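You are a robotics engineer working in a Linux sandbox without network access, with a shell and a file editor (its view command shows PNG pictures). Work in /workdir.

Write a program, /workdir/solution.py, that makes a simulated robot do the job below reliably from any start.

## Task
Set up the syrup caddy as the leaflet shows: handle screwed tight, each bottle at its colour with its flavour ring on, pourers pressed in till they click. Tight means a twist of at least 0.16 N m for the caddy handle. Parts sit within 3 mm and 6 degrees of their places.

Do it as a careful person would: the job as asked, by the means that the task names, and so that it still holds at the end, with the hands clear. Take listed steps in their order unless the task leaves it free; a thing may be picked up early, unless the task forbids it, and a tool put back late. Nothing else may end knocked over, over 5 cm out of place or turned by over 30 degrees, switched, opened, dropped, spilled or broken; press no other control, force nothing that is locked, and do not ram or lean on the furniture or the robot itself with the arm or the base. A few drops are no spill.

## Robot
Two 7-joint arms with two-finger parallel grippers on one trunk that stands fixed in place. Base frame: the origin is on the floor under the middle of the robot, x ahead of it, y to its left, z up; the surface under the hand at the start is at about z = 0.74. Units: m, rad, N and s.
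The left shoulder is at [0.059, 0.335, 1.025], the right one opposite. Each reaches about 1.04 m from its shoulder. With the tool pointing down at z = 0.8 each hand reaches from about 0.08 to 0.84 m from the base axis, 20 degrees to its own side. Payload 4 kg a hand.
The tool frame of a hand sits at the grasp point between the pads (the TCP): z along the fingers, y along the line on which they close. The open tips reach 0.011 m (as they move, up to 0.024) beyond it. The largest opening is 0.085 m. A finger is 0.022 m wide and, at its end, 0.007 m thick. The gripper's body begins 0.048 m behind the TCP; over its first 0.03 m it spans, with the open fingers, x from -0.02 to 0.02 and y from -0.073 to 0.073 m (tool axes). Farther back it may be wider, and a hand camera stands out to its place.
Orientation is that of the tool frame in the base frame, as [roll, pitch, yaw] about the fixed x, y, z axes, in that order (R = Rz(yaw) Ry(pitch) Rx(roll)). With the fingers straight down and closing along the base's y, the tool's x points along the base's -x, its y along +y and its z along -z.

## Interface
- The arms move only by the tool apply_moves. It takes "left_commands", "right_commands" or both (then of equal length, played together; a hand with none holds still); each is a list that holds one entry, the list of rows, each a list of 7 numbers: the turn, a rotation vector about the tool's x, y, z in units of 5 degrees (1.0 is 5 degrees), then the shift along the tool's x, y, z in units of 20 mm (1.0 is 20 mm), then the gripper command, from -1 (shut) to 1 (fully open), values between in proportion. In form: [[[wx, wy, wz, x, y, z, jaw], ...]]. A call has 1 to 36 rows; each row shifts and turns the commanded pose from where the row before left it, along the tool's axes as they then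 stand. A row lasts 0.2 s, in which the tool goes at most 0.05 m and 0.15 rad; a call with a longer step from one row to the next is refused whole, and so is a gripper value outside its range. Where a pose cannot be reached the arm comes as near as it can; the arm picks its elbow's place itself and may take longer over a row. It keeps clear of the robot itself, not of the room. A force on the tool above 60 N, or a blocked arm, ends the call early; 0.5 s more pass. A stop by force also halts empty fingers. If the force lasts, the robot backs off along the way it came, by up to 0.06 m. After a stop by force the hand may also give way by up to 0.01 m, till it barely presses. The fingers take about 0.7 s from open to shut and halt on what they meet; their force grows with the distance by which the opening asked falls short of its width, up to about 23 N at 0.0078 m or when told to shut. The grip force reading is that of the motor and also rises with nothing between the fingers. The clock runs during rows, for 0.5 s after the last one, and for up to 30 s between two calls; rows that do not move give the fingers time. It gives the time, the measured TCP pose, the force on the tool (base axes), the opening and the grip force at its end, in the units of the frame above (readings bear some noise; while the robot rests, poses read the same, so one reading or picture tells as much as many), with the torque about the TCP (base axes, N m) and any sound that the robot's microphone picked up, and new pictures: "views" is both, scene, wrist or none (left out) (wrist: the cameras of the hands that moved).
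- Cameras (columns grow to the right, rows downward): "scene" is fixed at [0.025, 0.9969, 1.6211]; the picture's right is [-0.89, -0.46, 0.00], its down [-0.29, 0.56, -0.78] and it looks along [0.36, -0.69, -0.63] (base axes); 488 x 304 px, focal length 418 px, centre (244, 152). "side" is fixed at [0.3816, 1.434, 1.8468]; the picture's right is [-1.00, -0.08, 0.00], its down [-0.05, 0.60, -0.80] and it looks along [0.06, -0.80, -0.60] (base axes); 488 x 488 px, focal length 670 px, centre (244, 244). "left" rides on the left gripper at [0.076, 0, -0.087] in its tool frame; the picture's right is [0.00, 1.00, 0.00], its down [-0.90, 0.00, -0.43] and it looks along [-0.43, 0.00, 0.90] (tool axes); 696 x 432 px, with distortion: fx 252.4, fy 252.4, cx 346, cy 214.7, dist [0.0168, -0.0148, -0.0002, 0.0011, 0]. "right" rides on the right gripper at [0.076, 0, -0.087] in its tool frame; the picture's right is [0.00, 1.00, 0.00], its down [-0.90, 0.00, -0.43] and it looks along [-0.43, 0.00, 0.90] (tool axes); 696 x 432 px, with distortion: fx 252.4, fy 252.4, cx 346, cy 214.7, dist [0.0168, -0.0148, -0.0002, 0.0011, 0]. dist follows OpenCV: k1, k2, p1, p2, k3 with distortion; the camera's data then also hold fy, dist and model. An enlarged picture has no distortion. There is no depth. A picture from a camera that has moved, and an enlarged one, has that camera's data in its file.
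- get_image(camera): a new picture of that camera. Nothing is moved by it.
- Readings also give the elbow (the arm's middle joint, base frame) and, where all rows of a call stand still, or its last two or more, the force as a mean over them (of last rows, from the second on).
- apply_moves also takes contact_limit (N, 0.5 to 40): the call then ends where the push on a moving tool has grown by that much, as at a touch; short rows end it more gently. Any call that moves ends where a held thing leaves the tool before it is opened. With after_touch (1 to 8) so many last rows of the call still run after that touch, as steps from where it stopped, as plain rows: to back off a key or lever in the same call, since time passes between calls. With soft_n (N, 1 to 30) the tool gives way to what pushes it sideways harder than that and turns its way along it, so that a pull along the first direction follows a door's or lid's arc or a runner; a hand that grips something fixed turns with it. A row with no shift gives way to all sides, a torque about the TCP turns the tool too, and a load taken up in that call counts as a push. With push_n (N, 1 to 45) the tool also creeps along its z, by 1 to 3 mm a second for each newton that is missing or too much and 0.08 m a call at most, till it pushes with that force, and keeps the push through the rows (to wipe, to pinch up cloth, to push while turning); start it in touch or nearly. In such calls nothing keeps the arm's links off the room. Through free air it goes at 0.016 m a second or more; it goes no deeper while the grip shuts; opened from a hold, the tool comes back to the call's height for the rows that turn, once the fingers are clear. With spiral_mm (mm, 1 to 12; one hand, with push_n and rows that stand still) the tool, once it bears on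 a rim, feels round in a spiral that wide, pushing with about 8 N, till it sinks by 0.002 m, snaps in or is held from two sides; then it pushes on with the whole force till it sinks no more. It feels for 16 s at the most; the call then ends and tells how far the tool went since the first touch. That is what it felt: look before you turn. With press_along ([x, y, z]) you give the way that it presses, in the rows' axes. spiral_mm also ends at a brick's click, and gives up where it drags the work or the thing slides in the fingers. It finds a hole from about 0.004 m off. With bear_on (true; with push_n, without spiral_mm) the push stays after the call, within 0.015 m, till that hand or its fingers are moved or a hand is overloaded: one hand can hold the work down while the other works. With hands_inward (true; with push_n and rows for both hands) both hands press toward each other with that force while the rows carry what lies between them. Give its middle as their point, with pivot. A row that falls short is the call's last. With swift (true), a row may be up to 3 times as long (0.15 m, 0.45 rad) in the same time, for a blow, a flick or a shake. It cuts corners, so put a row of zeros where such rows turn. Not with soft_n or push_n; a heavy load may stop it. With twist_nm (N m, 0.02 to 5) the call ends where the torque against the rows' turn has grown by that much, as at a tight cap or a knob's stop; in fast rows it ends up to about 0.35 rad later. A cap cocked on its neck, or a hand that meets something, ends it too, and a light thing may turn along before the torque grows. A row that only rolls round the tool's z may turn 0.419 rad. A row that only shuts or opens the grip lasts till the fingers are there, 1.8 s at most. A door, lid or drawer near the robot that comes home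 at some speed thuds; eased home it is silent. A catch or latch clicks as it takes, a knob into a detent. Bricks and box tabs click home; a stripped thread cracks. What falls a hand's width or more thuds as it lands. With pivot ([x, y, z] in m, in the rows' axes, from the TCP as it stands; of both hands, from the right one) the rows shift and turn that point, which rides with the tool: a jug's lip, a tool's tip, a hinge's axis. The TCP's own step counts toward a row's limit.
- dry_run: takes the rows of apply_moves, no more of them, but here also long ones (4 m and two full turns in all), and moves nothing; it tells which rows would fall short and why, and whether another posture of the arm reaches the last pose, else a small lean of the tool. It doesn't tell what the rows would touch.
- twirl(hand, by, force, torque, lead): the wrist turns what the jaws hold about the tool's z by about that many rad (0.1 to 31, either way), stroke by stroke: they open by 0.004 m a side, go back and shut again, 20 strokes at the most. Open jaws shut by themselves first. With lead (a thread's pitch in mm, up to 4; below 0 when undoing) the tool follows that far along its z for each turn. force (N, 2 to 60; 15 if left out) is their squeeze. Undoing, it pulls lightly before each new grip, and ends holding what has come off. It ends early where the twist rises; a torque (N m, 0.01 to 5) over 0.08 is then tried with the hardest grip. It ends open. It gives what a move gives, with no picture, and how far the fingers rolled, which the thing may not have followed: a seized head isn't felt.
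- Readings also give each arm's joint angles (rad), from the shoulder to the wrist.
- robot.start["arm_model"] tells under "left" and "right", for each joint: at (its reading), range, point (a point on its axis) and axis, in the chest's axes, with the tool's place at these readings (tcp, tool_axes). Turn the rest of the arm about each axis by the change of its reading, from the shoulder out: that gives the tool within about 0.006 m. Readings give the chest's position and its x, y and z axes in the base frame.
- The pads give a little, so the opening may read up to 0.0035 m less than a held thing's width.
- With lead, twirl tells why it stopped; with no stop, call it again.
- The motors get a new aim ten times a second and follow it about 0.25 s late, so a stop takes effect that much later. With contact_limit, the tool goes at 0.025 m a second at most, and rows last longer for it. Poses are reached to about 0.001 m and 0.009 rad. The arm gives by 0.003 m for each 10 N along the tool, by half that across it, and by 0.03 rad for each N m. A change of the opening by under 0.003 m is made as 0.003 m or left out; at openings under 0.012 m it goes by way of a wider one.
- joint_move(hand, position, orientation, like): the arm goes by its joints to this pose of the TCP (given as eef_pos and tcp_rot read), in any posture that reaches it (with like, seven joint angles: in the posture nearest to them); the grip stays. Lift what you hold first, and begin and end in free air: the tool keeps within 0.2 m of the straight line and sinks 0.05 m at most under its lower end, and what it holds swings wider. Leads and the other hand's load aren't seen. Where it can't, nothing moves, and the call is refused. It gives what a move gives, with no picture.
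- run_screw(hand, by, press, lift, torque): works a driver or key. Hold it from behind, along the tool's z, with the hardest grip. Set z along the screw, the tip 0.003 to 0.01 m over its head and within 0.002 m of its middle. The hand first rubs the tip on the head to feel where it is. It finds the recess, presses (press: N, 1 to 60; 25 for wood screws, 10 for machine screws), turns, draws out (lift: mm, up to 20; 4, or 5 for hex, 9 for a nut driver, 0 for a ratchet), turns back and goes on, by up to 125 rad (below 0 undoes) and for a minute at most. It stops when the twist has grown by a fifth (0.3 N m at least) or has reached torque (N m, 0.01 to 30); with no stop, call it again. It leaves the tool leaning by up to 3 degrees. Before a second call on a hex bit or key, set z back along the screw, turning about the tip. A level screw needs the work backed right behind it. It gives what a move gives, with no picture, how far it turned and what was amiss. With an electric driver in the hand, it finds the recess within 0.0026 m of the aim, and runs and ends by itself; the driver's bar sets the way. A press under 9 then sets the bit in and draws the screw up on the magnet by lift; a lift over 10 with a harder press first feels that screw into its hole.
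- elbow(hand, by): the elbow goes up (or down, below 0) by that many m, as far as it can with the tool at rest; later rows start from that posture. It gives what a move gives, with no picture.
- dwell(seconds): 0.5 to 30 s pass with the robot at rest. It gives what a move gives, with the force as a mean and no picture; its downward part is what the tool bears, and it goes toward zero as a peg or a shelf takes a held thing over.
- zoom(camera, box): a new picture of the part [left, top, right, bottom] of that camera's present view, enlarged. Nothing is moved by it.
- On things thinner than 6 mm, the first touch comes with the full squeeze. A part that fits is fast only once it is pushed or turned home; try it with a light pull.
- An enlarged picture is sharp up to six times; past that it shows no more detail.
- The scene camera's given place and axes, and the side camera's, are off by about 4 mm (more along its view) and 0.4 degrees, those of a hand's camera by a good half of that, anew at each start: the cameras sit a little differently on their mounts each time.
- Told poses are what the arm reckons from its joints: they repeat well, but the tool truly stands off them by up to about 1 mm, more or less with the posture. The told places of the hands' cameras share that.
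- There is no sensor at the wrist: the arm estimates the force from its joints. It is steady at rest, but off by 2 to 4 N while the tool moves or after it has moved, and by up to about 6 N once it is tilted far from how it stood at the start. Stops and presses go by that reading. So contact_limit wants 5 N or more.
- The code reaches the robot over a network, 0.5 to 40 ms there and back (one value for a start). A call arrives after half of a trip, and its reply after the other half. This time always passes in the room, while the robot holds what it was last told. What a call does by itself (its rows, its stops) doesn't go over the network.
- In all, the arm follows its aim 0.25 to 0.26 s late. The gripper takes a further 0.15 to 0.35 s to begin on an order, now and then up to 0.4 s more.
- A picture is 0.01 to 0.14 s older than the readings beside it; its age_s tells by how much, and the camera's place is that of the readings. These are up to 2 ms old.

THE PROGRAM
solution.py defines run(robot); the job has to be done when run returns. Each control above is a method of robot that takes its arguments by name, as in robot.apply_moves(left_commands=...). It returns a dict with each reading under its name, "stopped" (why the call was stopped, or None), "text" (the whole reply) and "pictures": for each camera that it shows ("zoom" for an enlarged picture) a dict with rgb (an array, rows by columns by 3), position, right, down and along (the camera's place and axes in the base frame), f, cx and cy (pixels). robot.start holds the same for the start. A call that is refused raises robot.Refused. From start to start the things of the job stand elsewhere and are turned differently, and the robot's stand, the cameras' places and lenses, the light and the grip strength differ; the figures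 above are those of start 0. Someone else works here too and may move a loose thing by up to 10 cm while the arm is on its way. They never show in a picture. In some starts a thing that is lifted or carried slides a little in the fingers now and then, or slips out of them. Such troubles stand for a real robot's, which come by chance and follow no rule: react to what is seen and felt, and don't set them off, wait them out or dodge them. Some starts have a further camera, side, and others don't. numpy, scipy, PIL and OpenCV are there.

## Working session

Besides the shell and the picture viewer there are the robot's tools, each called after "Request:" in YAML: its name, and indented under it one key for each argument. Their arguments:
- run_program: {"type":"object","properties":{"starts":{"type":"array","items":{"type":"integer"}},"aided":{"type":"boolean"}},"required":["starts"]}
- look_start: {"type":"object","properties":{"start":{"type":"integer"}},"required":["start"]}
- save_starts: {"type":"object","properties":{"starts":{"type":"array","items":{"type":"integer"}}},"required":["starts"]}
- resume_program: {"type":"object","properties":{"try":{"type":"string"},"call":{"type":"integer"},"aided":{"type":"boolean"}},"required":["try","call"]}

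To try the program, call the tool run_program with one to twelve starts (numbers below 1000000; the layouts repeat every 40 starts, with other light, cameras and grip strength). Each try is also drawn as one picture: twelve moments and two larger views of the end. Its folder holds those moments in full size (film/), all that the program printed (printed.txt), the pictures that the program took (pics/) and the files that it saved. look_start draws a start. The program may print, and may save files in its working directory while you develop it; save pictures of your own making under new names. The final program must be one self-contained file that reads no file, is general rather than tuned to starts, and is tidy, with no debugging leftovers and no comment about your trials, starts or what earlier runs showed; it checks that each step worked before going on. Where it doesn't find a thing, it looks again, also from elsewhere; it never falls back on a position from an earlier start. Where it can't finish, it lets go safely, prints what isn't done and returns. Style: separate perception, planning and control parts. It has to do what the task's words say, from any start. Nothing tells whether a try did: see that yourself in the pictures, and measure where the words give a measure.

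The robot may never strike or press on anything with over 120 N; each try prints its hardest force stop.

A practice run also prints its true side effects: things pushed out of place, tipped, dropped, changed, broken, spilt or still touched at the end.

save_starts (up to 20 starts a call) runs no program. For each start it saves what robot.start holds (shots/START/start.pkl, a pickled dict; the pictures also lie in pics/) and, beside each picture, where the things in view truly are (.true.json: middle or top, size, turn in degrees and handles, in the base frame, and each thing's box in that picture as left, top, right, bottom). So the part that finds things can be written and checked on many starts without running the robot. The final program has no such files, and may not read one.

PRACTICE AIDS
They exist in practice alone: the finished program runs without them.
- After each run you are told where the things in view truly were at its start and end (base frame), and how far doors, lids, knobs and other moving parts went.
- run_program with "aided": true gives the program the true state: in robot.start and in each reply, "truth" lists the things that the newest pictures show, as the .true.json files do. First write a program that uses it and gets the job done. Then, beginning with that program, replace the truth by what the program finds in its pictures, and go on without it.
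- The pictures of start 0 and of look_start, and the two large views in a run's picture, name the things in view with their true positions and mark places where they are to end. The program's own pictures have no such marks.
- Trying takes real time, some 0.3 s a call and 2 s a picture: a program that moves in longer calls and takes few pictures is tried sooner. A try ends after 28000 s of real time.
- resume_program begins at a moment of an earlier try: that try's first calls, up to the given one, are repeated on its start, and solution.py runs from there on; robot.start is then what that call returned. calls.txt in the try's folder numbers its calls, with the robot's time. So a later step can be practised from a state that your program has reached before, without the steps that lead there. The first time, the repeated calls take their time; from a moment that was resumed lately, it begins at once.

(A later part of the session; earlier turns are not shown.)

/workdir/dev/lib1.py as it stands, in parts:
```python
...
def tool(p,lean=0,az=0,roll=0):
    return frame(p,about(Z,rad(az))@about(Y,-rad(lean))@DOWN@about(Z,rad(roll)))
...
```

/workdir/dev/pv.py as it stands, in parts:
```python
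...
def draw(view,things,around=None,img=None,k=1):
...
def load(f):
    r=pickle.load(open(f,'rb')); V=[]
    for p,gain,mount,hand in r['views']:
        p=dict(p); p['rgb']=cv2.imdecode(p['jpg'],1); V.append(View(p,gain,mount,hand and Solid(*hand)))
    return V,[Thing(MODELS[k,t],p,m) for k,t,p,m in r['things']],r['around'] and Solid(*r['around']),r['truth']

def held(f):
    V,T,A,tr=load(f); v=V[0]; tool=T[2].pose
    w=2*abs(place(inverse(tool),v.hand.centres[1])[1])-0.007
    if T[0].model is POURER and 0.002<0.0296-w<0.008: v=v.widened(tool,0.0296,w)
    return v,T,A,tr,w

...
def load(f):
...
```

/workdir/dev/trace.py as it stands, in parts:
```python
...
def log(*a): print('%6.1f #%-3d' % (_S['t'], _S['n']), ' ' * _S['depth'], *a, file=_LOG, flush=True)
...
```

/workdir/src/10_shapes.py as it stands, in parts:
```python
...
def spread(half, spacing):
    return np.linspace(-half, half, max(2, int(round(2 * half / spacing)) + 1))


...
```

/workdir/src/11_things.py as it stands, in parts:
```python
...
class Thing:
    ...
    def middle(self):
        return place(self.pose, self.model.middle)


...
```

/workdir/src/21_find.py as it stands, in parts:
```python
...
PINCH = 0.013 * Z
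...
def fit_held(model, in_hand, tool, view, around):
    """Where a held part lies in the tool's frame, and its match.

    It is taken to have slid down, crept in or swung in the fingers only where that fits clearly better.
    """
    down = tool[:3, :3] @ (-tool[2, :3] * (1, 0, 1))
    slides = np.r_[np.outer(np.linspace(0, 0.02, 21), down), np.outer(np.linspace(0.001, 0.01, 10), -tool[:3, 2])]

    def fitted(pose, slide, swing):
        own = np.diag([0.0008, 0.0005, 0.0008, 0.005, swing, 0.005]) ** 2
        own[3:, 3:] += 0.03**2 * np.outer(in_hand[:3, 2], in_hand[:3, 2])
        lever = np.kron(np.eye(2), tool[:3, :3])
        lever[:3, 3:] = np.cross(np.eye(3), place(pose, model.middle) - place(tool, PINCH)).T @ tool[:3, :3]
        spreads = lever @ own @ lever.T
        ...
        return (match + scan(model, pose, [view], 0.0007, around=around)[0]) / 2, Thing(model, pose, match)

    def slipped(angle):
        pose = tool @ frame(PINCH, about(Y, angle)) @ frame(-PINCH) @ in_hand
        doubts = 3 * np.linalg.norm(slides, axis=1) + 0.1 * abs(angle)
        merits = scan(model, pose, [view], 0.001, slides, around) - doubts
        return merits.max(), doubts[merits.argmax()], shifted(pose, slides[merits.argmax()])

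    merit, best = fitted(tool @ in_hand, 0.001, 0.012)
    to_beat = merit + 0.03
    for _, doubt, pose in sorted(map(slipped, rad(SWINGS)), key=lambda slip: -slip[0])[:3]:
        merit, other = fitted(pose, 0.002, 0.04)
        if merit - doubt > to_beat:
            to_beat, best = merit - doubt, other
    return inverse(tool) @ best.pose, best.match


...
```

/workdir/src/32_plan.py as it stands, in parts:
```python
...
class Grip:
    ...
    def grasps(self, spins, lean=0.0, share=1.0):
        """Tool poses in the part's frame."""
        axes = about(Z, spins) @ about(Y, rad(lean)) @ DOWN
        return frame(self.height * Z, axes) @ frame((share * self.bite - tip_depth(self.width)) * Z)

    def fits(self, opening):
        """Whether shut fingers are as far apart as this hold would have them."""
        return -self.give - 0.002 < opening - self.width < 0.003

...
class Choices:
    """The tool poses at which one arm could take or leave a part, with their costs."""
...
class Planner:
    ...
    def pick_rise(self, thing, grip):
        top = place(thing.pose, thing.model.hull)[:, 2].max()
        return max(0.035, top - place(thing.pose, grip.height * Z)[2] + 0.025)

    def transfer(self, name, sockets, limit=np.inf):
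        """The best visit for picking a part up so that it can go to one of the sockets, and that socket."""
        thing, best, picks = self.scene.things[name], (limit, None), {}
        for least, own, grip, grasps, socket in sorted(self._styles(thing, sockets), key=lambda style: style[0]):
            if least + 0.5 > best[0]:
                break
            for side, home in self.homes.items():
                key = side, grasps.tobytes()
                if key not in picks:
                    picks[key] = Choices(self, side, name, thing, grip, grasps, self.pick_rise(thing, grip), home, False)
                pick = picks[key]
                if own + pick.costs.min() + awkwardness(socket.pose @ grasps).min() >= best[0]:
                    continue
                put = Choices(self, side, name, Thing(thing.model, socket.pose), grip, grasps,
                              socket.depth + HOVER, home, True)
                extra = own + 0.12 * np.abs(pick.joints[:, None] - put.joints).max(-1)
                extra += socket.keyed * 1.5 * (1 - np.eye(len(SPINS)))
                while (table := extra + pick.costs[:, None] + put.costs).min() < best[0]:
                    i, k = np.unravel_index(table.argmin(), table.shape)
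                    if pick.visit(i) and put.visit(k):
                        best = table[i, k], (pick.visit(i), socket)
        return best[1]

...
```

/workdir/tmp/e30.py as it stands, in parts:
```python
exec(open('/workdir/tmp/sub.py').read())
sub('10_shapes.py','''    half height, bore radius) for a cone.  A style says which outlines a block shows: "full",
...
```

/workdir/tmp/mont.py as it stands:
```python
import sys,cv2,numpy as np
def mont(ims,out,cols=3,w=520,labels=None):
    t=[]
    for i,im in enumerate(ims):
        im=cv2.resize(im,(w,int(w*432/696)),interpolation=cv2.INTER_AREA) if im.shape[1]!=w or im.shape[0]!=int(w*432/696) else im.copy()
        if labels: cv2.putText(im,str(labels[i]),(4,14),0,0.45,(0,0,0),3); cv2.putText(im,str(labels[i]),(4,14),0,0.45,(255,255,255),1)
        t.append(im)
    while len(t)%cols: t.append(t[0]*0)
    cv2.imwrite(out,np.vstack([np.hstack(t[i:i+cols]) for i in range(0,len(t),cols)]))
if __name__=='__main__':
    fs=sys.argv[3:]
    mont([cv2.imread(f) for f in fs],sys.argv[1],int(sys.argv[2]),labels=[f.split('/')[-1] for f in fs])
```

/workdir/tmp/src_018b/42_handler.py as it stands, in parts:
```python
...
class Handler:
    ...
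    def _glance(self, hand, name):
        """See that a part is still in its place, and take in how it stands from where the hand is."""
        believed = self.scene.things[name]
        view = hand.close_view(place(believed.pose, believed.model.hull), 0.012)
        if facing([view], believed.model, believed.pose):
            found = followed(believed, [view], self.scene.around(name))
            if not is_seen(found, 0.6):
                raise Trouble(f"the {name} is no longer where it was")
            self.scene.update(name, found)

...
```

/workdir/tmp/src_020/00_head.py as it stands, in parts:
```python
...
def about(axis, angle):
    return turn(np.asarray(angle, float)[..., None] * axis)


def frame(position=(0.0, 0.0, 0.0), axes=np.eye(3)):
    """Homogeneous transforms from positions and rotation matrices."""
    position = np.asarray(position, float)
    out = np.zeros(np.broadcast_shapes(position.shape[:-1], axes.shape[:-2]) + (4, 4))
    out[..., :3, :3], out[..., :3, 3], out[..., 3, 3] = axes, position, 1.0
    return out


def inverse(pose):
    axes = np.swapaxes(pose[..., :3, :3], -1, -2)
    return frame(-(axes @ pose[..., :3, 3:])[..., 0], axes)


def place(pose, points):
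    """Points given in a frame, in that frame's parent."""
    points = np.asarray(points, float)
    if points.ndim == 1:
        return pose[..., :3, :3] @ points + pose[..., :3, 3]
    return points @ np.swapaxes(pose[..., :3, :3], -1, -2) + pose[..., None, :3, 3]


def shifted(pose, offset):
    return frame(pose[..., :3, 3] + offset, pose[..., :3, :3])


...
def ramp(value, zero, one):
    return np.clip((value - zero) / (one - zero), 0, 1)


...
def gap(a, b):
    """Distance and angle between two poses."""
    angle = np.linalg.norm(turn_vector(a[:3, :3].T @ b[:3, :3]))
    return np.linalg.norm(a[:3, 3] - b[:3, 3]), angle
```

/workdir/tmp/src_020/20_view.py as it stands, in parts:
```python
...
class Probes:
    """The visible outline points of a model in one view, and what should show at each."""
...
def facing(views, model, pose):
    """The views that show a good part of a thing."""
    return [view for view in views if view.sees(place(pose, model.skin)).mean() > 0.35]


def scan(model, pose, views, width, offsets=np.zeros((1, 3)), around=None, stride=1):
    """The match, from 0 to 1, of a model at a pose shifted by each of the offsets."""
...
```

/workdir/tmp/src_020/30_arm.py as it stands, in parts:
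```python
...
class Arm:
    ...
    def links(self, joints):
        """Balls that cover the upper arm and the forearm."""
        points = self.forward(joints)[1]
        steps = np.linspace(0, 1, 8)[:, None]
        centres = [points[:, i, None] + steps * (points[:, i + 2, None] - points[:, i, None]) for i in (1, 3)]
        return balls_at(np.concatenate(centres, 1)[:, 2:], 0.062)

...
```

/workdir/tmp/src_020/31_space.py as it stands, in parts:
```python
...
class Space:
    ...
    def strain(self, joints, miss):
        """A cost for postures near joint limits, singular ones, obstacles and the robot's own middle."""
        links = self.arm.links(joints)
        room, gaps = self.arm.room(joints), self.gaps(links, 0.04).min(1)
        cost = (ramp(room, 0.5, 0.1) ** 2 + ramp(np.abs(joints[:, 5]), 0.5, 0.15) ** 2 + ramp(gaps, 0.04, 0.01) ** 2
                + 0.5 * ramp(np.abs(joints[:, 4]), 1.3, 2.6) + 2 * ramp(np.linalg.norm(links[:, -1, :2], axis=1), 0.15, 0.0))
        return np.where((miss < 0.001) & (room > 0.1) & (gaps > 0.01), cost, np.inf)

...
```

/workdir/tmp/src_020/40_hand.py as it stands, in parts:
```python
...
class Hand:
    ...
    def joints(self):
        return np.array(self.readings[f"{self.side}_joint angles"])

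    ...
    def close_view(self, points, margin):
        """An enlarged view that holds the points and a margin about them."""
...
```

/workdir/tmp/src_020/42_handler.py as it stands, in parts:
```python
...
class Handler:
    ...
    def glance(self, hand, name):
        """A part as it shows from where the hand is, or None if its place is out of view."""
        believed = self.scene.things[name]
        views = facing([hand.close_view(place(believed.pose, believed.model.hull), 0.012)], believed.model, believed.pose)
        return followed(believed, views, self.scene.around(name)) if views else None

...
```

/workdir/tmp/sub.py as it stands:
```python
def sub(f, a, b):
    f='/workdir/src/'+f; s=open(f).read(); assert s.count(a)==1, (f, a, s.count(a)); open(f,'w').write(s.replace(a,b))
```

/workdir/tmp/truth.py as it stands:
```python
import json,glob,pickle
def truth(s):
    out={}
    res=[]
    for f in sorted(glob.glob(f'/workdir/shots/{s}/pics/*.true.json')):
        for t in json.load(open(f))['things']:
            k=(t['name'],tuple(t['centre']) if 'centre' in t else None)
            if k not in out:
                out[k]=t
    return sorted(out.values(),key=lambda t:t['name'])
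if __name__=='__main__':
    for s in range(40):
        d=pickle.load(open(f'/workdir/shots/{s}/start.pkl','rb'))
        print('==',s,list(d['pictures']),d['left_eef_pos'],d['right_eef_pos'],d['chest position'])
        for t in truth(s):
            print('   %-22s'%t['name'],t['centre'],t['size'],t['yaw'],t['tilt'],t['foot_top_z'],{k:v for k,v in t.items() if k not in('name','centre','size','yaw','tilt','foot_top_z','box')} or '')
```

View /workdir/tmp/m.png

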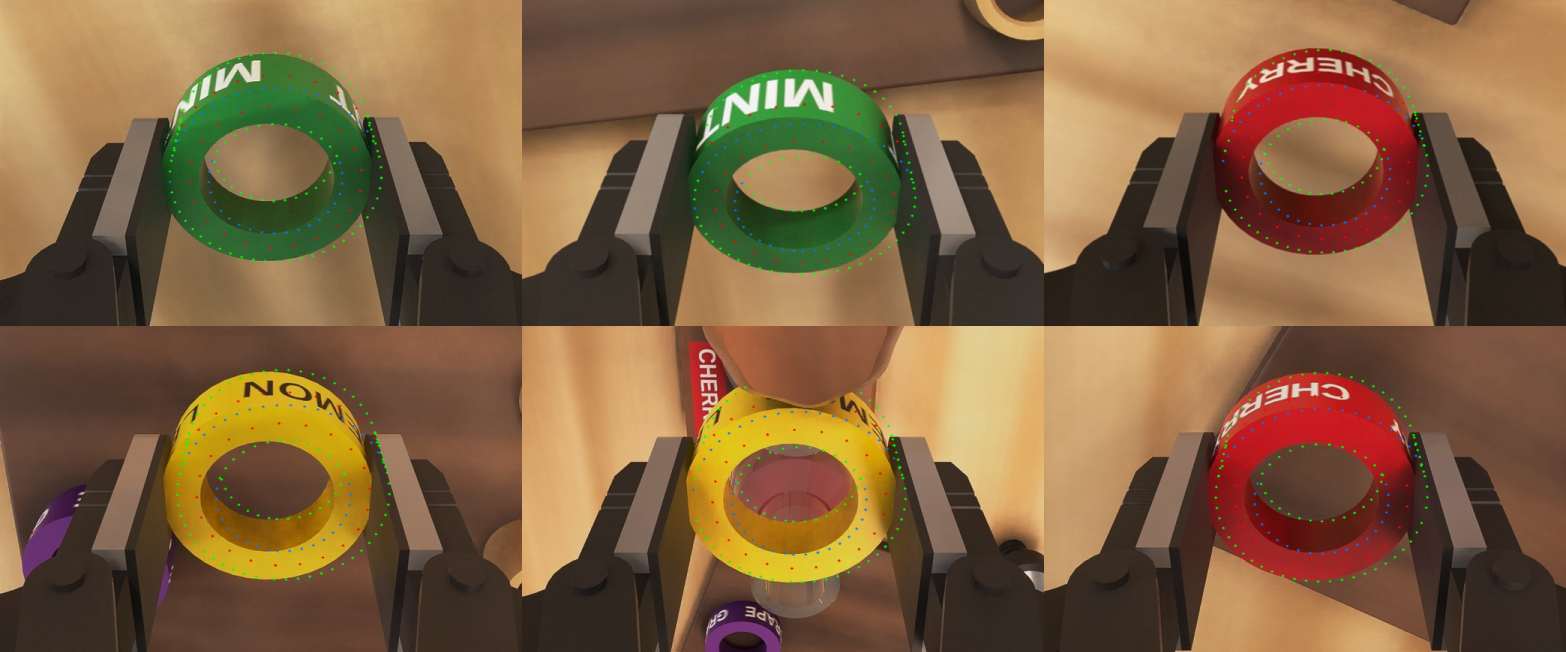

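```bash
cd /workdir; export OMP_NUM_THREADS=1 OPENBLAS_NUM_THREADS=1; cat > tmp/t33.py <<'EOF'
exec(open('/workdir/dev/pv.py').read())
for s in (13,14,16,4,5):
  print(s, open(f'runs/020_start{s}/log.txt').read().split('\n')[1:3])
  for f in sorted(glob.glob(f'./runs/020_start{s}/fits/*_held.pkl')):
    r=pickle.load(open(f,'rb'))
    if r['things'][0][0] not in ('ring','bottle'): continue
    v,T,A,tr,w=held(f); tool=T[2].pose; m=T[0].model
    ys=np.arange(-0.004,0.00401,0.00025)
    base=inverse(tool)@T[1].pose; y0=place(base,(0.009 if m.kind=='ring' else 0.104)*Z)[1]
    sc=scan(m,tool@shifted(base,-y0*Y),[v],0.0007,np.outer(ys,tool[:3,1]),A)
    print(f[-12:-9],m.kind[0]+m.tone[:2],'LR'[int(np.allclose(r['views'][0][2][:3,3]*1e3,np.array(_re.findall(r'calibrate \[(.*?)\]',open(f'runs/020_start{s}/log.txt').read())[1].split(),float),atol=0.06))],'fit %.1f best %.1f'%(y0*1e3,ys[sc.argmax()]*1e3),end=' | ')
  print()
EOF
python3 tmp/t33.py
```

```text
13 ['   1.3 #2    = calibrate [ 0.8  0.7 -2.7] ', '   2.5 #4    = calibrate [-1.   0.7 -1.2] ']
093 bmi L fit 0.6 best 0.8 | 096 bmi L fit 0.4 best 0.5 | 099 bmi L fit 0.6 best 0.5 | 126 ble L fit 0.5 best 0.8 | 131 ble L fit 0.1 best 0.3 | 134 ble L fit 0.5 best 0.8 | 157 bgr L fit 0.3 best 0.3 | 159 bgr L fit -0.2 best -0.2 | 162 bgr L fit 0.1 best 0.0 | 184 bch L fit 0.3 best 0.5 | 188 bch L fit 0.4 best 0.5 | 191 bch L fit 0.2 best 0.3 | 213 rmi R fit -0.4 best -2.2 | 216 rmi R fit -2.0 best -2.0 | 219 rmi R fit -1.9 best -2.2 | 241 rle L fit 0.4 best 0.3 | 245 rle L fit 0.4 best 0.5 | 248 rle L fit 0.6 best 0.8 | 267 rgr L fit 0.1 best 0.0 | 270 rgr L fit -0.0 best 0.0 | 273 rgr L fit 0.2 best 0.3 | 295 rch R fit -1.6 best -1.7 | 298 rch R fit -1.9 best -2.0 | 301 rch R fit -2.1 best -2.2 | 
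14 ['   1.3 #2    = calibrate [-0.9  0.4 -2.5] ', '   2.6 #4    = calibrate [-2.1  1.1 -0.9] ']
090 bmi L fit 1.0 best 1.0 | 093 bmi L fit 1.5 best 1.5 | 096 bmi L fit 1.5 best 0.8 | 121 ble L fit 0.7 best 0.8 | 126 ble L fit 0.8 best 0.8 | 129 ble L fit 1.3 best 1.3 | 149 bgr L fit 0.4 best 0.3 | 151 bgr L fit 0.6 best 0.5 | 154 bgr L fit 0.6 best 0.5 | 177 bch L fit 0.7 best 0.8 | 181 bch L fit 1.0 best 1.0 | 184 bch L fit 1.0 best 1.0 | 209 rmi R fit -0.1 best -2.5 | 212 rmi R fit -1.0 best -1.5 | 215 rmi R fit -1.1 best -1.5 | 236 rle R fit -0.1 best -2.0 | 240 rle R fit -1.5 best -1.7 | 243 rle R fit -1.9 best -2.0 | 261 rgr R fit 0.4 best 0.3 | 264 rgr R fit -0.4 best -0.5 | 267 rgr R fit -0.6 best -0.5 | 287 rch R fit -0.1 best -2.7 | 290 rch R fit -0.7 best -1.5 | 293 rch R fit -1.4 best -1.5 | 
16 ['   1.3 #2    = calibrate [-2.6 -0.1  3.2] ', '   2.6 #4    = calibrate [-1.1  2.4 -0.5] ']
097 bmi L fit 0.4 best 0.5 | 100 bmi L fit 0.3 best 0.3 | 103 bmi L fit 0.2 best -0.5 | 113 bmi L fit 0.2 best 0.0 | 122 bmi L fit 0.4 best 1.0 | 145 ble L fit 0.5 best 0.8 | 149 ble L fit 0.6 best 0.8 | 152 ble L fit 0.6 best 0.5 | 174 bgr L fit 0.5 best 0.5 | 176 bgr L fit 0.7 best 0.5 | 179 bgr L fit 0.4 best 0.3 | 201 bch L fit 0.6 best 0.5 | 204 bch L fit 0.1 best 0.0 | 207 bch L fit -0.0 best 0.0 | 245 rmi L fit 1.3 best 1.5 | 249 rmi L fit 1.2 best 1.3 | 252 rmi L fit 1.3 best 1.3 | 274 rle R fit 0.2 best -2.7 | 277 rle R fit -0.2 best -2.5 | 280 rle R fit -0.5 best -2.5 | 302 rgr L fit 0.8 best 0.8 | 305 rgr L fit 0.5 best 0.3 | 308 rgr L fit 0.3 best 0.3 | 332 rch R fit -0.2 best -2.2 | 335 rch R fit -1.4 best -1.5 | 338 rch R fit -1.9 best -2.0 | 
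4 ['   1.3 #2    = calibrate [-1.9 -0.7 -4.4] ', '   2.5 #4    = calibrate [1.  0.2 1.1] ']
087 bmi L fit -0.6 best -0.7 | 090 bmi L fit -0.6 best -0.5 | 093 bmi L fit -0.7 best -0.7 | 114 ble L fit -0.6 best -0.7 | 117 ble L fit -0.5 best -0.5 | 120 ble L fit -0.7 best -1.0 | 142 bgr L fit -0.4 best -0.5 | 144 bgr L fit -0.8 best -1.0 | 147 bgr L fit -0.9 best -1.0 | 172 bch L fit -0.5 best -0.5 | 175 bch L fit -0.6 best -0.7 | 178 bch L fit -0.3 best -0.2 | 203 rmi R fit 0.2 best 2.0 | 206 rmi R fit 1.5 best 1.0 | 209 rmi R fit 1.3 best 0.8 | 237 rle R fit 0.9 best 1.0 | 241 rle R fit 1.6 best 1.5 | 244 rle R fit 1.4 best 1.3 | 266 rgr L fit -1.1 best -1.2 | 269 rgr L fit -1.3 best -1.2 | 272 rgr L fit -1.4 best -4.0 | 277 rgr L fit -1.2 best -0.5 | 280 rgr L fit -1.1 best -0.5 | 288 rgr L fit -0.8 best -0.7 | 296 rgr L fit -0.7 best -0.5 | 306 rgr L fit -0.5 best 0.8 | 309 rgr L fit -0.7 best 0.8 | 311 rgr L fit -1.0 best 0.3 | 329 rgr L fit -1.4 best -0.5 | 332 rgr L fit -1.0 best -1.0 | 335 rgr L fit -0.6 best -0.5 | 361 rch R fit 0.8 best 0.8 | 364 rch R fit 0.8 best 0.8 | 367 rch R fit 0.8 best 0.8 | 
5 ['   1.3 #2    = calibrate [-1.5  1.3 -0.7] ', '   2.5 #4    = calibrate [-3.5  0.6  0.7] ']
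092 bmi L fit 0.2 best 0.3 | 095 bmi L fit -0.1 best 0.0 | 098 bmi L fit 0.1 best 0.8 | 125 ble L fit 0.3 best 0.5 | 129 ble L fit 0.0 best 0.0 | 132 ble L fit 0.1 best 0.0 | 153 bgr L fit -0.4 best -0.2 | 155 bgr L fit -0.3 best -0.5 | 158 bgr L fit -0.3 best 0.0 | 182 bch R fit -0.2 best 0.3 | 187 bch R fit -0.5 best -1.2 | 189 bch R fit -0.6 best -1.0 | 208 bch R fit 0.0 best 0.3 | 211 bch R fit -0.4 best -0.2 | 214 bch R fit -0.2 best 0.0 | 240 rmi L fit 0.8 best 1.0 | 244 rmi L fit 0.3 best 0.5 | 247 rmi L fit 0.5 best 0.3 | 267 rle L fit -0.4 best -0.2 | 270 rle L fit -0.1 best 0.0 | 273 rle L fit 0.2 best 0.3 | 295 rgr L fit 0.3 best 0.3 | 298 rgr L fit 0.5 best 0.0 | 301 rgr L fit 0.5 best 0.3 | 324 rch L fit -0.4 best -0.5 | 327 rch L fit 0.0 best 0.0 | 330 rch L fit 0.3 best 0.5 | 
```

```bash
cd /workdir; export OMP_NUM_THREADS=1 OPENBLAS_NUM_THREADS=1; cat > tmp/t34.py <<'EOF'
exec(open('/workdir/dev/pv.py').read())
R={}
for f in sorted(glob.glob('./runs/020_start*/fits/*_held.pkl')):
    v,T,A,tr,w=held(f); tool=T[2].pose; m=T[0].model
    ih,match=fit_held(m,inverse(tool)@T[0].pose,tool,v,A)
    R[f]=(m.kind,ih,match,tool,tr,m.tone)
pickle.dump(R,open(sys.argv[1],'wb'))
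EOF
time python3 tmp/t34.py tmp/held_a.pkl
cat > tmp/e31.py <<'EOF'
exec(open('/workdir/tmp/sub.py').read())
sub('21_find.py','''    It is taken to have slid down, crept in or swung in the fingers only where that fits clearly better.
    """
''','''    The fingers need not meet in the hand's very middle.  The part is taken to have slid down,
    crept in or swung between them only where that fits clearly better.
    """
    aside = np.outer(spread(0.003, 0.0005), Y)
    merits = scan(model, tool @ in_hand, [view], 0.001, aside @ tool[:3, :3].T, around) - 15 * np.abs(aside[:, 1])
    in_hand = shifted(in_hand, aside[merits.argmax()])
''')
sub('31_space.py','''        cost = (ramp(room, 0.5, 0.1) ** 2 + ramp(np.abs(joints[:, 5]), 0.5, 0.15) ** 2 + ramp(gaps, 0.04, 0.01) ** 2
                + 0.5 * ramp(np.abs(joints[:, 4]), 1.3, 2.6) + 2 * ramp(np.linalg.norm(links[:, -1, :2], axis=1), 0.15, 0.0))
''','''        wrist_out = np.linalg.norm(links[:, -1, :2], axis=1)
        cost = (ramp(room, 0.5, 0.1) ** 2 + ramp(np.abs(joints[:, 5]), 0.5, 0.15) ** 2 + ramp(gaps, 0.04, 0.01) ** 2
                + 0.5 * ramp(np.abs(joints[:, 4]), 1.3, 2.6) + 2 * ramp(wrist_out, 0.15, 0.0))
''')
sub('32_plan.py','''                key = side, grasps.tobytes()
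                if key not in picks:
                    picks[key] = Choices(self, side, name, thing, grip, grasps, self.pick_rise(thing, grip), home, False)
''','''                key, rise = (side, grasps.tobytes()), self.pick_rise(thing, grip)
                if key not in picks:
                    picks[key] = Choices(self, side, name, thing, grip, grasps, rise, home, False)
''')
sub('42_handler.py','''        views = facing([hand.close_view(place(believed.pose, believed.model.hull), 0.012)], believed.model, believed.pose)
''','''        view = hand.close_view(place(believed.pose, believed.model.hull), 0.012)
        views = facing([view], believed.model, believed.pose)
''')
EOF
python3 tmp/e31.py; python3 tmp/t34.py tmp/held_b.pkl
cat > tmp/t35.py <<'EOF'
exec(open('/workdir/dev/pv.py').read())
a,b=(pickle.load(open(f'tmp/held_{k}.pkl','rb')) for k in 'ab')
H={'handle': 0.08, 'bottle': 0.058, 'ring': 0.0075, 'pourer': 0.036}
for kind in H:
    fs=[f for f in a if a[f][0]==kind]
    print(kind,len(fs),np.mean([a[f][2] for f in fs]).round(3),np.mean([b[f][2] for f in fs]).round(3))
    for f in fs:
        d=(b[f][1]-a[f][1])[:3,3]*1e3
        if np.linalg.norm(d)>1.2 or b[f][2]<a[f][2]-0.1 or b[f][2]<0.5: print('  ',f[11:-9],'%.2f %.2f'%(a[f][2],b[f][2]),d.round(1),'y %.1f'%(b[f][1][1,3]*1e3),'%.0fdeg'%np.degrees(gap(a[f][1],b[f][1])[1]))
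EOF
python3 tmp/t35.py
```

```text
handle 36 0.686 0.687
bottle 155 0.773 0.769
   start10/fits/095 0.54 0.31 [ 0.2  1.4 -0.4] y 1.1 0deg
   start14/fits/096 0.49 0.49 [0. 0. 0.] y 1.6 0deg
   start16/fits/097 0.54 0.68 [-4.7  0.4 -4.8] y 0.5 5deg
   start16/fits/100 0.63 0.53 [-0.6 -1.3 -0.7] y -1.0 0deg
   start16/fits/103 0.69 0.65 [ 0.2 -1.7  0.3] y -1.4 0deg
   start16/fits/122 0.67 0.53 [ 0.3 -1.8  0.2] y -1.2 0deg
   start3/fits/097 0.48 0.48 [-8.3  0.6  0.9] y 1.3 4deg
   start3/fits/105 0.18 0.20 [-0.1 -0.2 -0.2] y 0.5 0deg
   start3/fits/115 0.65 0.56 [3.4 1.1 1.4] y 1.8 2deg
   start5/fits/098 0.65 0.54 [-0.3  0.6 -0. ] y 0.5 0deg
ring 155 0.869 0.892
   start12/fits/212 0.92 0.90 [-1.5 -0.   0.6] y -0.4 4deg
   start13/fits/213 0.48 0.93 [-0.5 -1.8  0.5] y -2.2 0deg
   start14/fits/209 0.48 0.92 [-2.  -2.   2.9] y -2.2 3deg
   start14/fits/287 0.49 0.93 [ 1.2 -1.9 -1.9] y -2.5 1deg
   start16/fits/245 0.91 0.95 [-2.4  0.1  1.3] y 1.6 6deg
   start16/fits/274 0.35 0.93 [-0.6 -3.   0.6] y -2.7 0deg
   start16/fits/277 0.45 0.93 [-0.2 -2.1  0.3] y -2.3 0deg
   start16/fits/280 0.55 0.92 [-0.2 -1.5  0.2] y -2.3 1deg
   start16/fits/332 0.46 0.93 [-0.2 -1.9  0.5] y -2.2 0deg
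   start18/fits/329 0.81 0.90 [ 1.3 -0.5 -1.8] y -0.0 0deg
   start4/fits/277 0.42 0.46 [ 1.2  0.2 -2.1] y -0.8 1deg
   start4/fits/280 0.47 0.45 [-0.5  0.1  1. ] y -0.7 1deg
   start4/fits/288 0.44 0.44 [-0.   0.   0.1] y -0.8 0deg
   start4/fits/296 0.45 0.45 [0. 0. 0.] y -0.6 0deg
   start4/fits/309 0.44 0.47 [-0.   0.5 -0. ] y -0.2 0deg
pourer 167 0.755 0.773
   start12/fits/330 0.55 0.75 [ 0.5  1.  -1.1] y 1.6 0deg
   start12/fits/551 0.38 0.44 [ 0.2  0.5 -0.4] y -0.3 0deg
   start12/fits/554 0.48 0.70 [-0.   1.7  1.7] y 1.1 0deg
   start13/fits/327 0.76 0.22 [-0.6  2.2 -6.9] y 1.2 1deg
   start14/fits/315 0.34 0.78 [-1.  -2.7  1.5] y -2.7 2deg
   start14/fits/410 0.47 0.80 [ 2.5 -2.2  0.3] y -2.4 5deg
   start14/fits/412 0.85 0.44 [-3.5  1.7 -1.7] y 1.3 6deg
   start15/fits/333 0.81 0.36 [ 1.8 -3.1  0.9] y -3.1 0deg
   start15/fits/409 0.39 0.71 [ 0.5  2.1 -0.8] y 2.2 0deg
   start16/fits/360 0.36 0.87 [-1.3 -2.9  1.3] y -2.8 1deg
   start16/fits/363 0.56 0.65 [-0.9 -1.6  2. ] y -2.5 1deg
   start16/fits/366 0.46 0.60 [-1.1 -1.8 -1.4] y -2.7 1deg
   start16/fits/416 0.41 0.78 [-0.3 -2.4  0.5] y -2.3 0deg
   start16/fits/419 0.43 0.83 [-0.5 -2.6  0.2] y -2.5 0deg
   start16/fits/422 0.45 0.82 [-0.2 -2.3 -0. ] y -2.6 0deg
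   start16/fits/491 0.50 0.84 [ 2.6 -1.9  1.9] y -2.5 6deg
   start16/fits/494 0.40 0.72 [ 1.5 -1.2  3.7] y -2.3 5deg
   start16/fits/497 0.63 0.83 [ 1.7 -1.1 -1.5] y -2.9 3deg
   start16/fits/549 0.40 0.40 [0. 0. 0.] y -0.8 0deg
   start16/fits/551 0.41 0.41 [0. 0. 0.] y -0.9 0deg
   start16/fits/572 0.70 0.77 [ 1.5  1.4 -0.2] y 3.0 2deg
   start20/fits/396 0.70 0.80 [ 2.  -0.8  2.1] y -2.2 6deg
   start20/fits/434 0.52 0.84 [-0.7 -2.   0.1] y -2.2 1deg
   start20/fits/437 0.71 0.85 [-0.4 -1.2  0.5] y -1.9 1deg
   start3/fits/352 0.74 0.86 [-0.8  0.8  1.3] y 1.0 1deg
   start3/fits/384 0.84 0.51 [-0.8 -1.8  2.7] y -0.7 0deg
   start3/fits/414 0.82 0.38 [-0.5 -2.  -1.1] y -1.1 1deg
   start4/fits/449 0.44 0.66 [-0.   1.4 -1.1] y 1.7 0deg
   start4/fits/452 0.48 0.75 [-1.   1.2  0.3] y 1.9 0deg
   start4/fits/455 0.71 0.76 [ 0.7  0.3 -1. ] y 2.1 0deg
   start4/fits/521 0.64 0.85 [ 0.3  1.  -0.9] y 1.6 1deg
   start5/fits/354 0.73 0.60 [-3.4  1.3  3.4] y -0.2 3deg
   start5/fits/448 0.52 0.83 [-0.4 -1.6  1.1] y -1.8 1deg
   start5/fits/451 0.81 0.45 [0.6 1.3 1.3] y 0.6 0deg
   start7/fits/354 0.85 0.40 [-1.1  2.3 -1.2] y 2.3 0deg
   start7/fits/418 0.50 0.50 [0. 0. 0.] y -0.3 0deg
   start7/fits/452 0.80 0.51 [-2.5  1.7 -0.8] y -0.3 5deg
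real	3m34.503s
user	2m39.772s
sys	0m56.453s
```

```bash
cd /workdir; export OMP_NUM_THREADS=1 OPENBLAS_NUM_THREADS=1; cat > tmp/e32.py <<'EOF'
exec(open('/workdir/tmp/sub.py').read())
sub('21_find.py','''    aside = np.outer(spread(0.003, 0.0005), Y)
    merits = scan(model, tool @ in_hand, [view], 0.001, aside @ tool[:3, :3].T, around) - 15 * np.abs(aside[:, 1])
    in_hand = shifted(in_hand, aside[merits.argmax()])
''','')
sub('21_find.py','''    def slipped(angle):
        pose = tool @ frame(PINCH, about(Y, angle)) @ frame(-PINCH) @ in_hand
''','''    def slipped(angle):
        pose = tool @ frame(PINCH + aside * Y, about(Y, angle)) @ frame(-PINCH) @ in_hand
''')
sub('21_find.py','''    merit, best = fitted(tool @ in_hand, 0.001, 0.012)
    to_beat = merit + 0.03
''','''    fits = {aside: fitted(tool @ shifted(in_hand, aside * Y), 0.001, 0.012) for aside in (0.0, -0.002, 0.002)}
    aside = max(fits, key=lambda aside: fits[aside][0] - 15 * abs(aside))
    to_beat, best = fits[aside][0] + 0.03, fits[aside][1]
''')
EOF
python3 tmp/e32.py; time python3 tmp/t34.py tmp/held_b.pkl; python3 tmp/t35.py
```

```text
handle 36 0.686 0.69
bottle 155 0.773 0.772
   start14/fits/096 0.49 0.49 [0. 0. 0.] y 1.6 0deg
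   start3/fits/097 0.48 0.48 [0. 0. 0.] y 0.7 0deg
   start3/fits/105 0.18 0.18 [0. 0. 0.] y 0.7 0deg
   start3/fits/115 0.65 0.47 [11.3  2.   1.3] y 2.6 6deg
ring 155 0.869 0.89
   start13/fits/213 0.48 0.93 [-0.5 -1.8  0.5] y -2.2 0deg
   start14/fits/209 0.48 0.91 [-2.  -1.9  2.9] y -2.1 3deg
   start14/fits/287 0.49 0.93 [ 1.2 -1.9 -1.9] y -2.4 1deg
   start16/fits/274 0.35 0.93 [-0.6 -3.   0.6] y -2.7 0deg
   start16/fits/277 0.45 0.93 [-0.2 -2.1  0.3] y -2.3 0deg
   start16/fits/280 0.55 0.92 [-0.2 -1.5  0.2] y -2.3 1deg
   start16/fits/332 0.46 0.93 [-0.2 -1.9  0.5] y -2.2 0deg
   start4/fits/277 0.42 0.42 [0. 0. 0.] y -1.0 0deg
   start4/fits/280 0.47 0.47 [0. 0. 0.] y -0.9 0deg
   start4/fits/288 0.44 0.44 [0. 0. 0.] y -0.9 0deg
   start4/fits/296 0.45 0.45 [0. 0. 0.] y -0.6 0deg
   start4/fits/309 0.44 0.44 [0. 0. 0.] y -0.7 0deg
   start4/fits/311 0.47 0.47 [0. 0. 0.] y -0.9 0deg
pourer 167 0.755 0.799
   start12/fits/330 0.55 0.75 [ 0.7  1.  -1.2] y 1.6 1deg
   start12/fits/551 0.38 0.64 [ 0.3  2.6 -0.2] y 1.7 1deg
   start12/fits/554 0.48 0.71 [0.6 2.  0.8] y 1.4 0deg
   start14/fits/315 0.34 0.76 [-1.5 -2.5  2. ] y -2.5 3deg
   start14/fits/410 0.47 0.79 [ 2.5 -2.3  0.4] y -2.5 5deg
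   start15/fits/409 0.39 0.72 [ 0.4  2.  -0.8] y 2.2 0deg
   start15/fits/461 0.83 0.71 [ 1.3 -0.8 -0.8] y -0.4 2deg
   start16/fits/360 0.36 0.88 [-1.3 -2.8  1.3] y -2.7 1deg
   start16/fits/363 0.56 0.65 [-0.9 -1.6  2. ] y -2.5 1deg
   start16/fits/366 0.46 0.65 [-0.8 -1.7 -1.6] y -2.6 0deg
   start16/fits/416 0.41 0.78 [-0.3 -2.4  0.5] y -2.3 0deg
   start16/fits/419 0.43 0.83 [-0.5 -2.6  0.2] y -2.5 0deg
   start16/fits/422 0.45 0.82 [-0.2 -2.3 -0. ] y -2.6 0deg
   start16/fits/491 0.50 0.83 [ 2.6 -1.9  1.9] y -2.5 6deg
   start16/fits/494 0.40 0.40 [0. 0. 0.] y -1.1 0deg
   start16/fits/549 0.40 0.86 [-2.  -1.3  3.3] y -2.1 5deg
   start16/fits/551 0.41 0.78 [-0.5 -2.  -0.5] y -2.9 0deg
   start16/fits/572 0.70 0.77 [ 1.5  1.4 -0.2] y 3.0 2deg
   start20/fits/396 0.70 0.82 [ 2.1 -0.8  2.1] y -2.3 6deg
   start20/fits/434 0.52 0.84 [-0.7 -2.   0.1] y -2.2 1deg
   start20/fits/437 0.71 0.84 [-0.4 -1.2  0.6] y -1.9 1deg
   start3/fits/352 0.74 0.86 [-0.8  0.8  1.3] y 1.1 0deg
   start3/fits/384 0.84 0.73 [-1.5  0.9  1.8] y 2.0 1deg
   start4/fits/449 0.44 0.73 [ 0.1  1.9 -0.5] y 2.2 1deg
   start4/fits/452 0.48 0.80 [-0.1  1.4 -0.8] y 2.2 0deg
   start4/fits/521 0.64 0.84 [ 0.3  1.  -0.9] y 1.7 1deg
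   start5/fits/448 0.52 0.83 [-0.4 -1.6  1.1] y -1.8 1deg
   start7/fits/418 0.50 0.75 [ 2.5 -1.5  0.9] y -1.8 4deg
   start7/fits/421 0.55 0.65 [ 1.3 -1.2  0.4] y -1.6 2deg
real	3m56.095s
user	2m54.789s
sys	1m2.939s
```

```bash
cd /workdir; export OMP_NUM_THREADS=1 OPENBLAS_NUM_THREADS=1; grep -n "#\(9[0-9]\|1[01][0-9]\|12[0-5]\) " runs/020_start3/log.txt | cut -c1-200; cat > tmp/t32.py <<'EOF'
exec(open('/workdir/dev/pv.py').read())
ims=[]
for k in 'ab':
  R=pickle.load(open(f'tmp/held_{k}.pkl','rb'))
  for n in ['3/fits/097','3/fits/105','3/fits/115']:
    f=f'./runs/020_start{n}_held.pkl'
    v,T,A,tr,w=held(f); tool=T[2].pose; m=T[0].model
    ims.append(cv2.resize(draw(v,[(m,tool@R[f][1])],A),None,fx=0.75,fy=0.75,interpolation=cv2.INTER_AREA))
cv2.imwrite('tmp/m.png',np.vstack([np.hstack(ims[:3]),np.hstack(ims[3:])]))
EOF
python3 tmp/t32.py
```

```text
83: 369.0 #92     = fit_held bottle/min m0.88 [0.5428 0.4227 0.8471] t0 h-0 ERR[-0.2  1.7  0.1] t0 y5 d[0.5 0.9 0. ] 0.2deg 
84: 369.0 #92    > put 
85: 369.0 #92     = placing left h0.104 at [0.587 0.093 0.877] lean 0 cam-0.0 out [0.    0.021 0.056] 
86: 371.6 #94     = fit_held bottle/min m0.83 [0.5871 0.1135 0.8731] t0 h-10 ERR[0.1 2.5 0.1] t0 y-5 d[-0.1  0.1  0.5] 0.1deg 
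87: 371.6 #95     = followed caddy/lab m0.91 [0.5759 0.0519 0.7622] t0 h-1 ERR[-1.1  1.9  0.2] t0 y-1 d[-4.1 -0.8  0.4] 
88: 373.9 #96     . apply l {'contact_limit': 9} [0.5836 0.0929 0.9164] F [0.5, -0.4, -2.6] Tz 0.15 w 0.0244 31.8 
89: 373.9 #97     = fit_held bottle/min m0.48 [0.5837 0.0877 0.8567] t5 h-10 ERR[-0.3 -2.3 -0.3] t0 y-5 d[ 9.9 -0.2 -0.2] 5.3deg 
90: 373.9 #98     = followed caddy/lab m0.96 [0.5762 0.052  0.7624] t0 h-1 ERR[-0.8  2.   0.4] t0 y-1 d[0.3 0.1 0.2] 
91: 375.5 #99     . apply l {'contact_limit': 7} [0.5842 0.0913 0.9086] F [0.2, -0.6, -4.4] Tz 0.24 w 0.0244 31.8 
92: 377.4 #100    . apply l {'contact_limit': 7} [0.584  0.091  0.9007] F [0.1, -0.1, -1.7] Tz 0.05 w 0.0244 31.8 stopped in row 7 (left hand): touch
93: 378.8 #101    . apply l {'contact_limit': 7} [0.5842 0.0907 0.9006] F [0.3, 0.0, -2.0] Tz 0.07 w 0.0244 32.0 stopped in row 4 (left hand): touch
94: 378.8 #101    = _lower 22.2 mm 
95: 395.9 #102    . apply l {'push_n': 9, 'spiral_mm': 4} [0.5852 0.0888 0.8992] F [0.9, -1.8, 3.2] Tz 0.04 w 0.0244 31.8 the left tool went since the first touch: [0.0008, -0.0022, -0.0015]
96: 397.3 #103    . apply l {'contact_limit': 7} [0.5848 0.0887 0.8994] F [0.9, -1.2, -2.3] Tz 0.03 w 0.0244 31.4 stopped in row 4 (left hand): touch
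97: 397.3 #103    = _lower 21.0 mm 
98: 398.2 #105    = fit_held bottle/min m0.20 [0.5845 0.0908 0.8557] t0 h-6 ERR[ 0.5 -3.2 -1.3] t7 y-2 d[-0.2  0.  -0.2] 0.0deg 
99: 398.2 #106    = followed caddy/lab m0.95 [0.5764 0.052  0.7625] t0 h-1 ERR[-0.6  2.   0.5] t0 y-1 d[ 0.2 -0.   0.1] 
100: 399.8 #107    . apply l {'contact_limit': 7} [0.5838 0.0903 0.9084] F [0.5, -0.8, -1.8] Tz -0.03 w 0.0244 32.2 
101: 400.6 #108    . apply l {'contact_limit': 7} [0.585  0.0912 0.909 ] F [1.3, -0.7, -1.6] Tz 0.06 w 0.0244 31.9 
102: 402.9 #109    . apply l {'contact_limit': 7} [0.585  0.0907 0.8997] F [0.3, -1.2, -2.4] Tz -0.04 w 0.0244 31.7 stopped in row 9 (left hand): touch
103: 404.3 #110    . apply l {'contact_limit': 7} [0.585  0.0906 0.8997] F [0.7, -1.0, -2.5] Tz -0.02 w 0.0244 31.4 stopped in row 4 (left hand): touch
104: 404.3 #110    = _lower 21.2 mm 
105: 421.4 #111    . apply l {'push_n': 9, 'spiral_mm': 4} [0.5838 0.0915 0.8988] F [-0.1, -2.9, 6.2] Tz -0.01 w 0.024 32.1 the left tool went since the first touch: [-0.0015, 0.0009, -0.0008]
106: 422.9 #112    . apply l {'contact_limit': 7} [0.5838 0.0926 0.8986] F [0.3, -3.0, -2.6] Tz -0.01 w 0.024 31.5 stopped in row 5 (left hand): touch
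107: 422.9 #112    = _lower 20.1 mm 
108: 424.5 #115    = fit_held bottle/min m0.61 [0.5821 0.0978 0.8559] t7 h-2 ERR[ 0.1  2.8 -3.1] t6 y-5 d[-13.3  -0.1   1.1] 7.3deg 
109: 424.5 #116    = followed caddy/lab m0.94 [0.5764 0.0518 0.7626] t0 h-1 ERR[-0.6  1.8  0.6] t0 y-1 d[ 0.1 -0.2  0.1] 
110: 426.3 #117    . apply l {'contact_limit': 7} [0.5844 0.0931 0.9094] F [-0.2, -1.8, -2.3] Tz -0.17 w 0.024 31.8 
111: 431.3 #118    . apply l {'contact_limit': 7} [0.5845 0.0933 0.8753] F [-0.1, -1.3, -3.9] Tz 0.08 w 0.024 31.6 stopped in row 22 (left hand): touch
112: 431.3 #118    = _lower -3.9 mm 
113: 433.8 #121   = followed bottle/min m0.21 [0.5859 0.0891 0.8186] t0 h-1 ERR[ 1.9 -0.9  0.6] t0 y-5 d[ 1.7 -2.6 -0. ] 
114: 433.8 #121   = _shows_seated False 
115: 433.8 #121  > _advance =================== bottle mint
```

View /workdir/tmp/m.png

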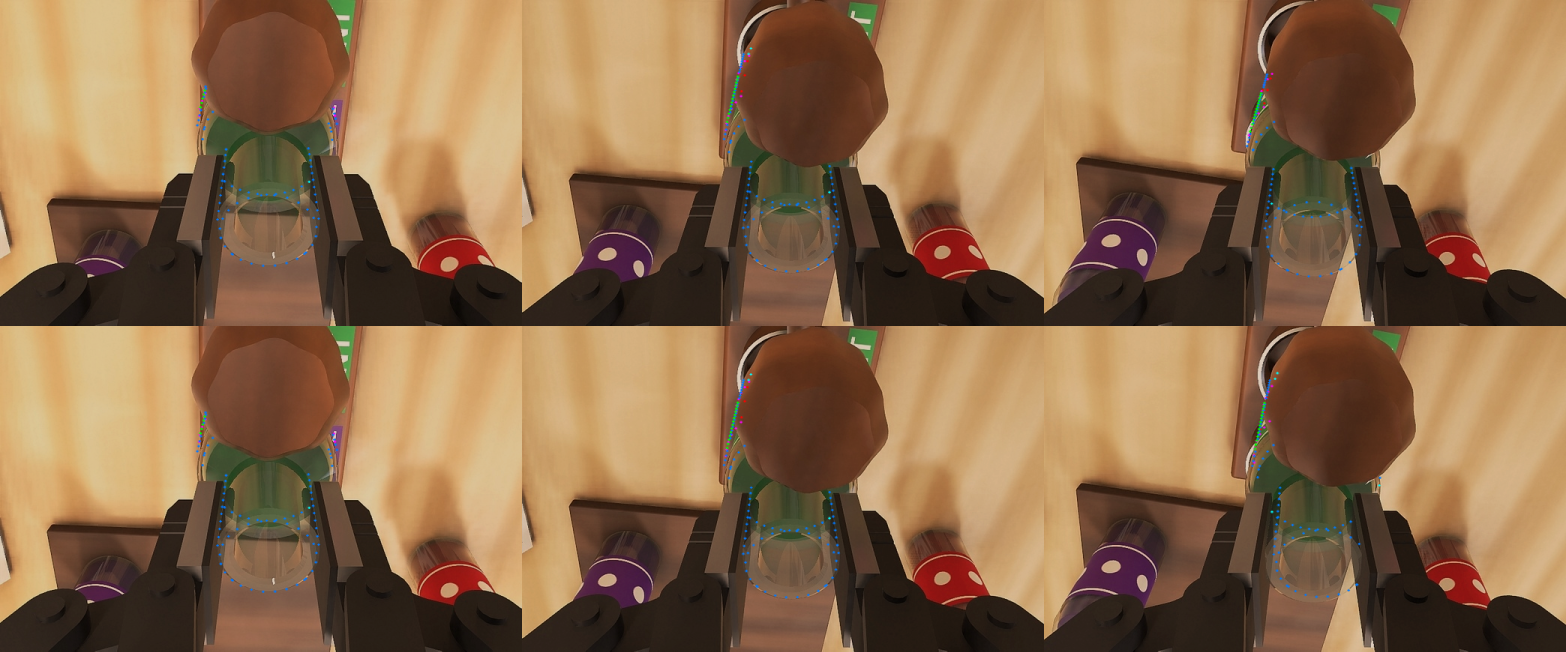

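```bash
cd /workdir; export OMP_NUM_THREADS=1 OPENBLAS_NUM_THREADS=1; cat > tmp/t36.py <<'EOF'
exec(open('/workdir/dev/pv.py').read())
b=pickle.load(open('tmp/held_b.pkl','rb'))
for f in b:
    v,T,A,tr,w=held(f); tool=T[2].pose; m=T[0].model
    sh=Probes(m,T[0].pose,v,A).weight.sum()/Probes(m,T[0].pose,v).weight.sum()
    sw=np.degrees(gap(inverse(tool)@T[0].pose,b[f][1])[1])
    if sh<0.75: print(f[11:-9],m.kind,'shown %.2f'%sh,'match %.2f'%b[f][2],'swing %.1f'%sw,((b[f][1]-inverse(tool)@T[0].pose)[:3,3]*1e3).round(1))
EOF
python3 tmp/t36.py
```

```text
start10/fits/095 bottle shown 0.20 match 0.54 swing 0.1 [ 0.  -0.3  0.5]
start13/fits/099 bottle shown 0.20 match 0.55 swing 15.7 [-28.1   0.3  -4.8]
start14/fits/096 bottle shown 0.17 match 0.49 swing 0.0 [ 0.3 -0.   0.7]
start15/fits/103 bottle shown 0.19 match 0.51 swing 0.0 [0.2 0.1 0.2]
start18/fits/121 bottle shown 0.24 match 0.53 swing 0.1 [ 0.3 -0.1  0.5]
start20/fits/109 bottle shown 0.19 match 0.66 swing 0.1 [0.3 0.  0.2]
start3/fits/097 bottle shown 0.22 match 0.48 swing 5.3 [ 9.8 -0.2 -0.2]
start3/fits/105 bottle shown 0.35 match 0.18 swing 0.0 [-0.2  0.  -0.2]
start3/fits/115 bottle shown 0.36 match 0.47 swing 0.1 [0.3 1.9 0. ]
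start5/fits/098 bottle shown 0.19 match 0.65 swing 0.1 [0.5 0.3 0.2]
start7/fits/129 bottle shown 0.21 match 0.58 swing 0.1 [0.2 0.1 0.2]
```

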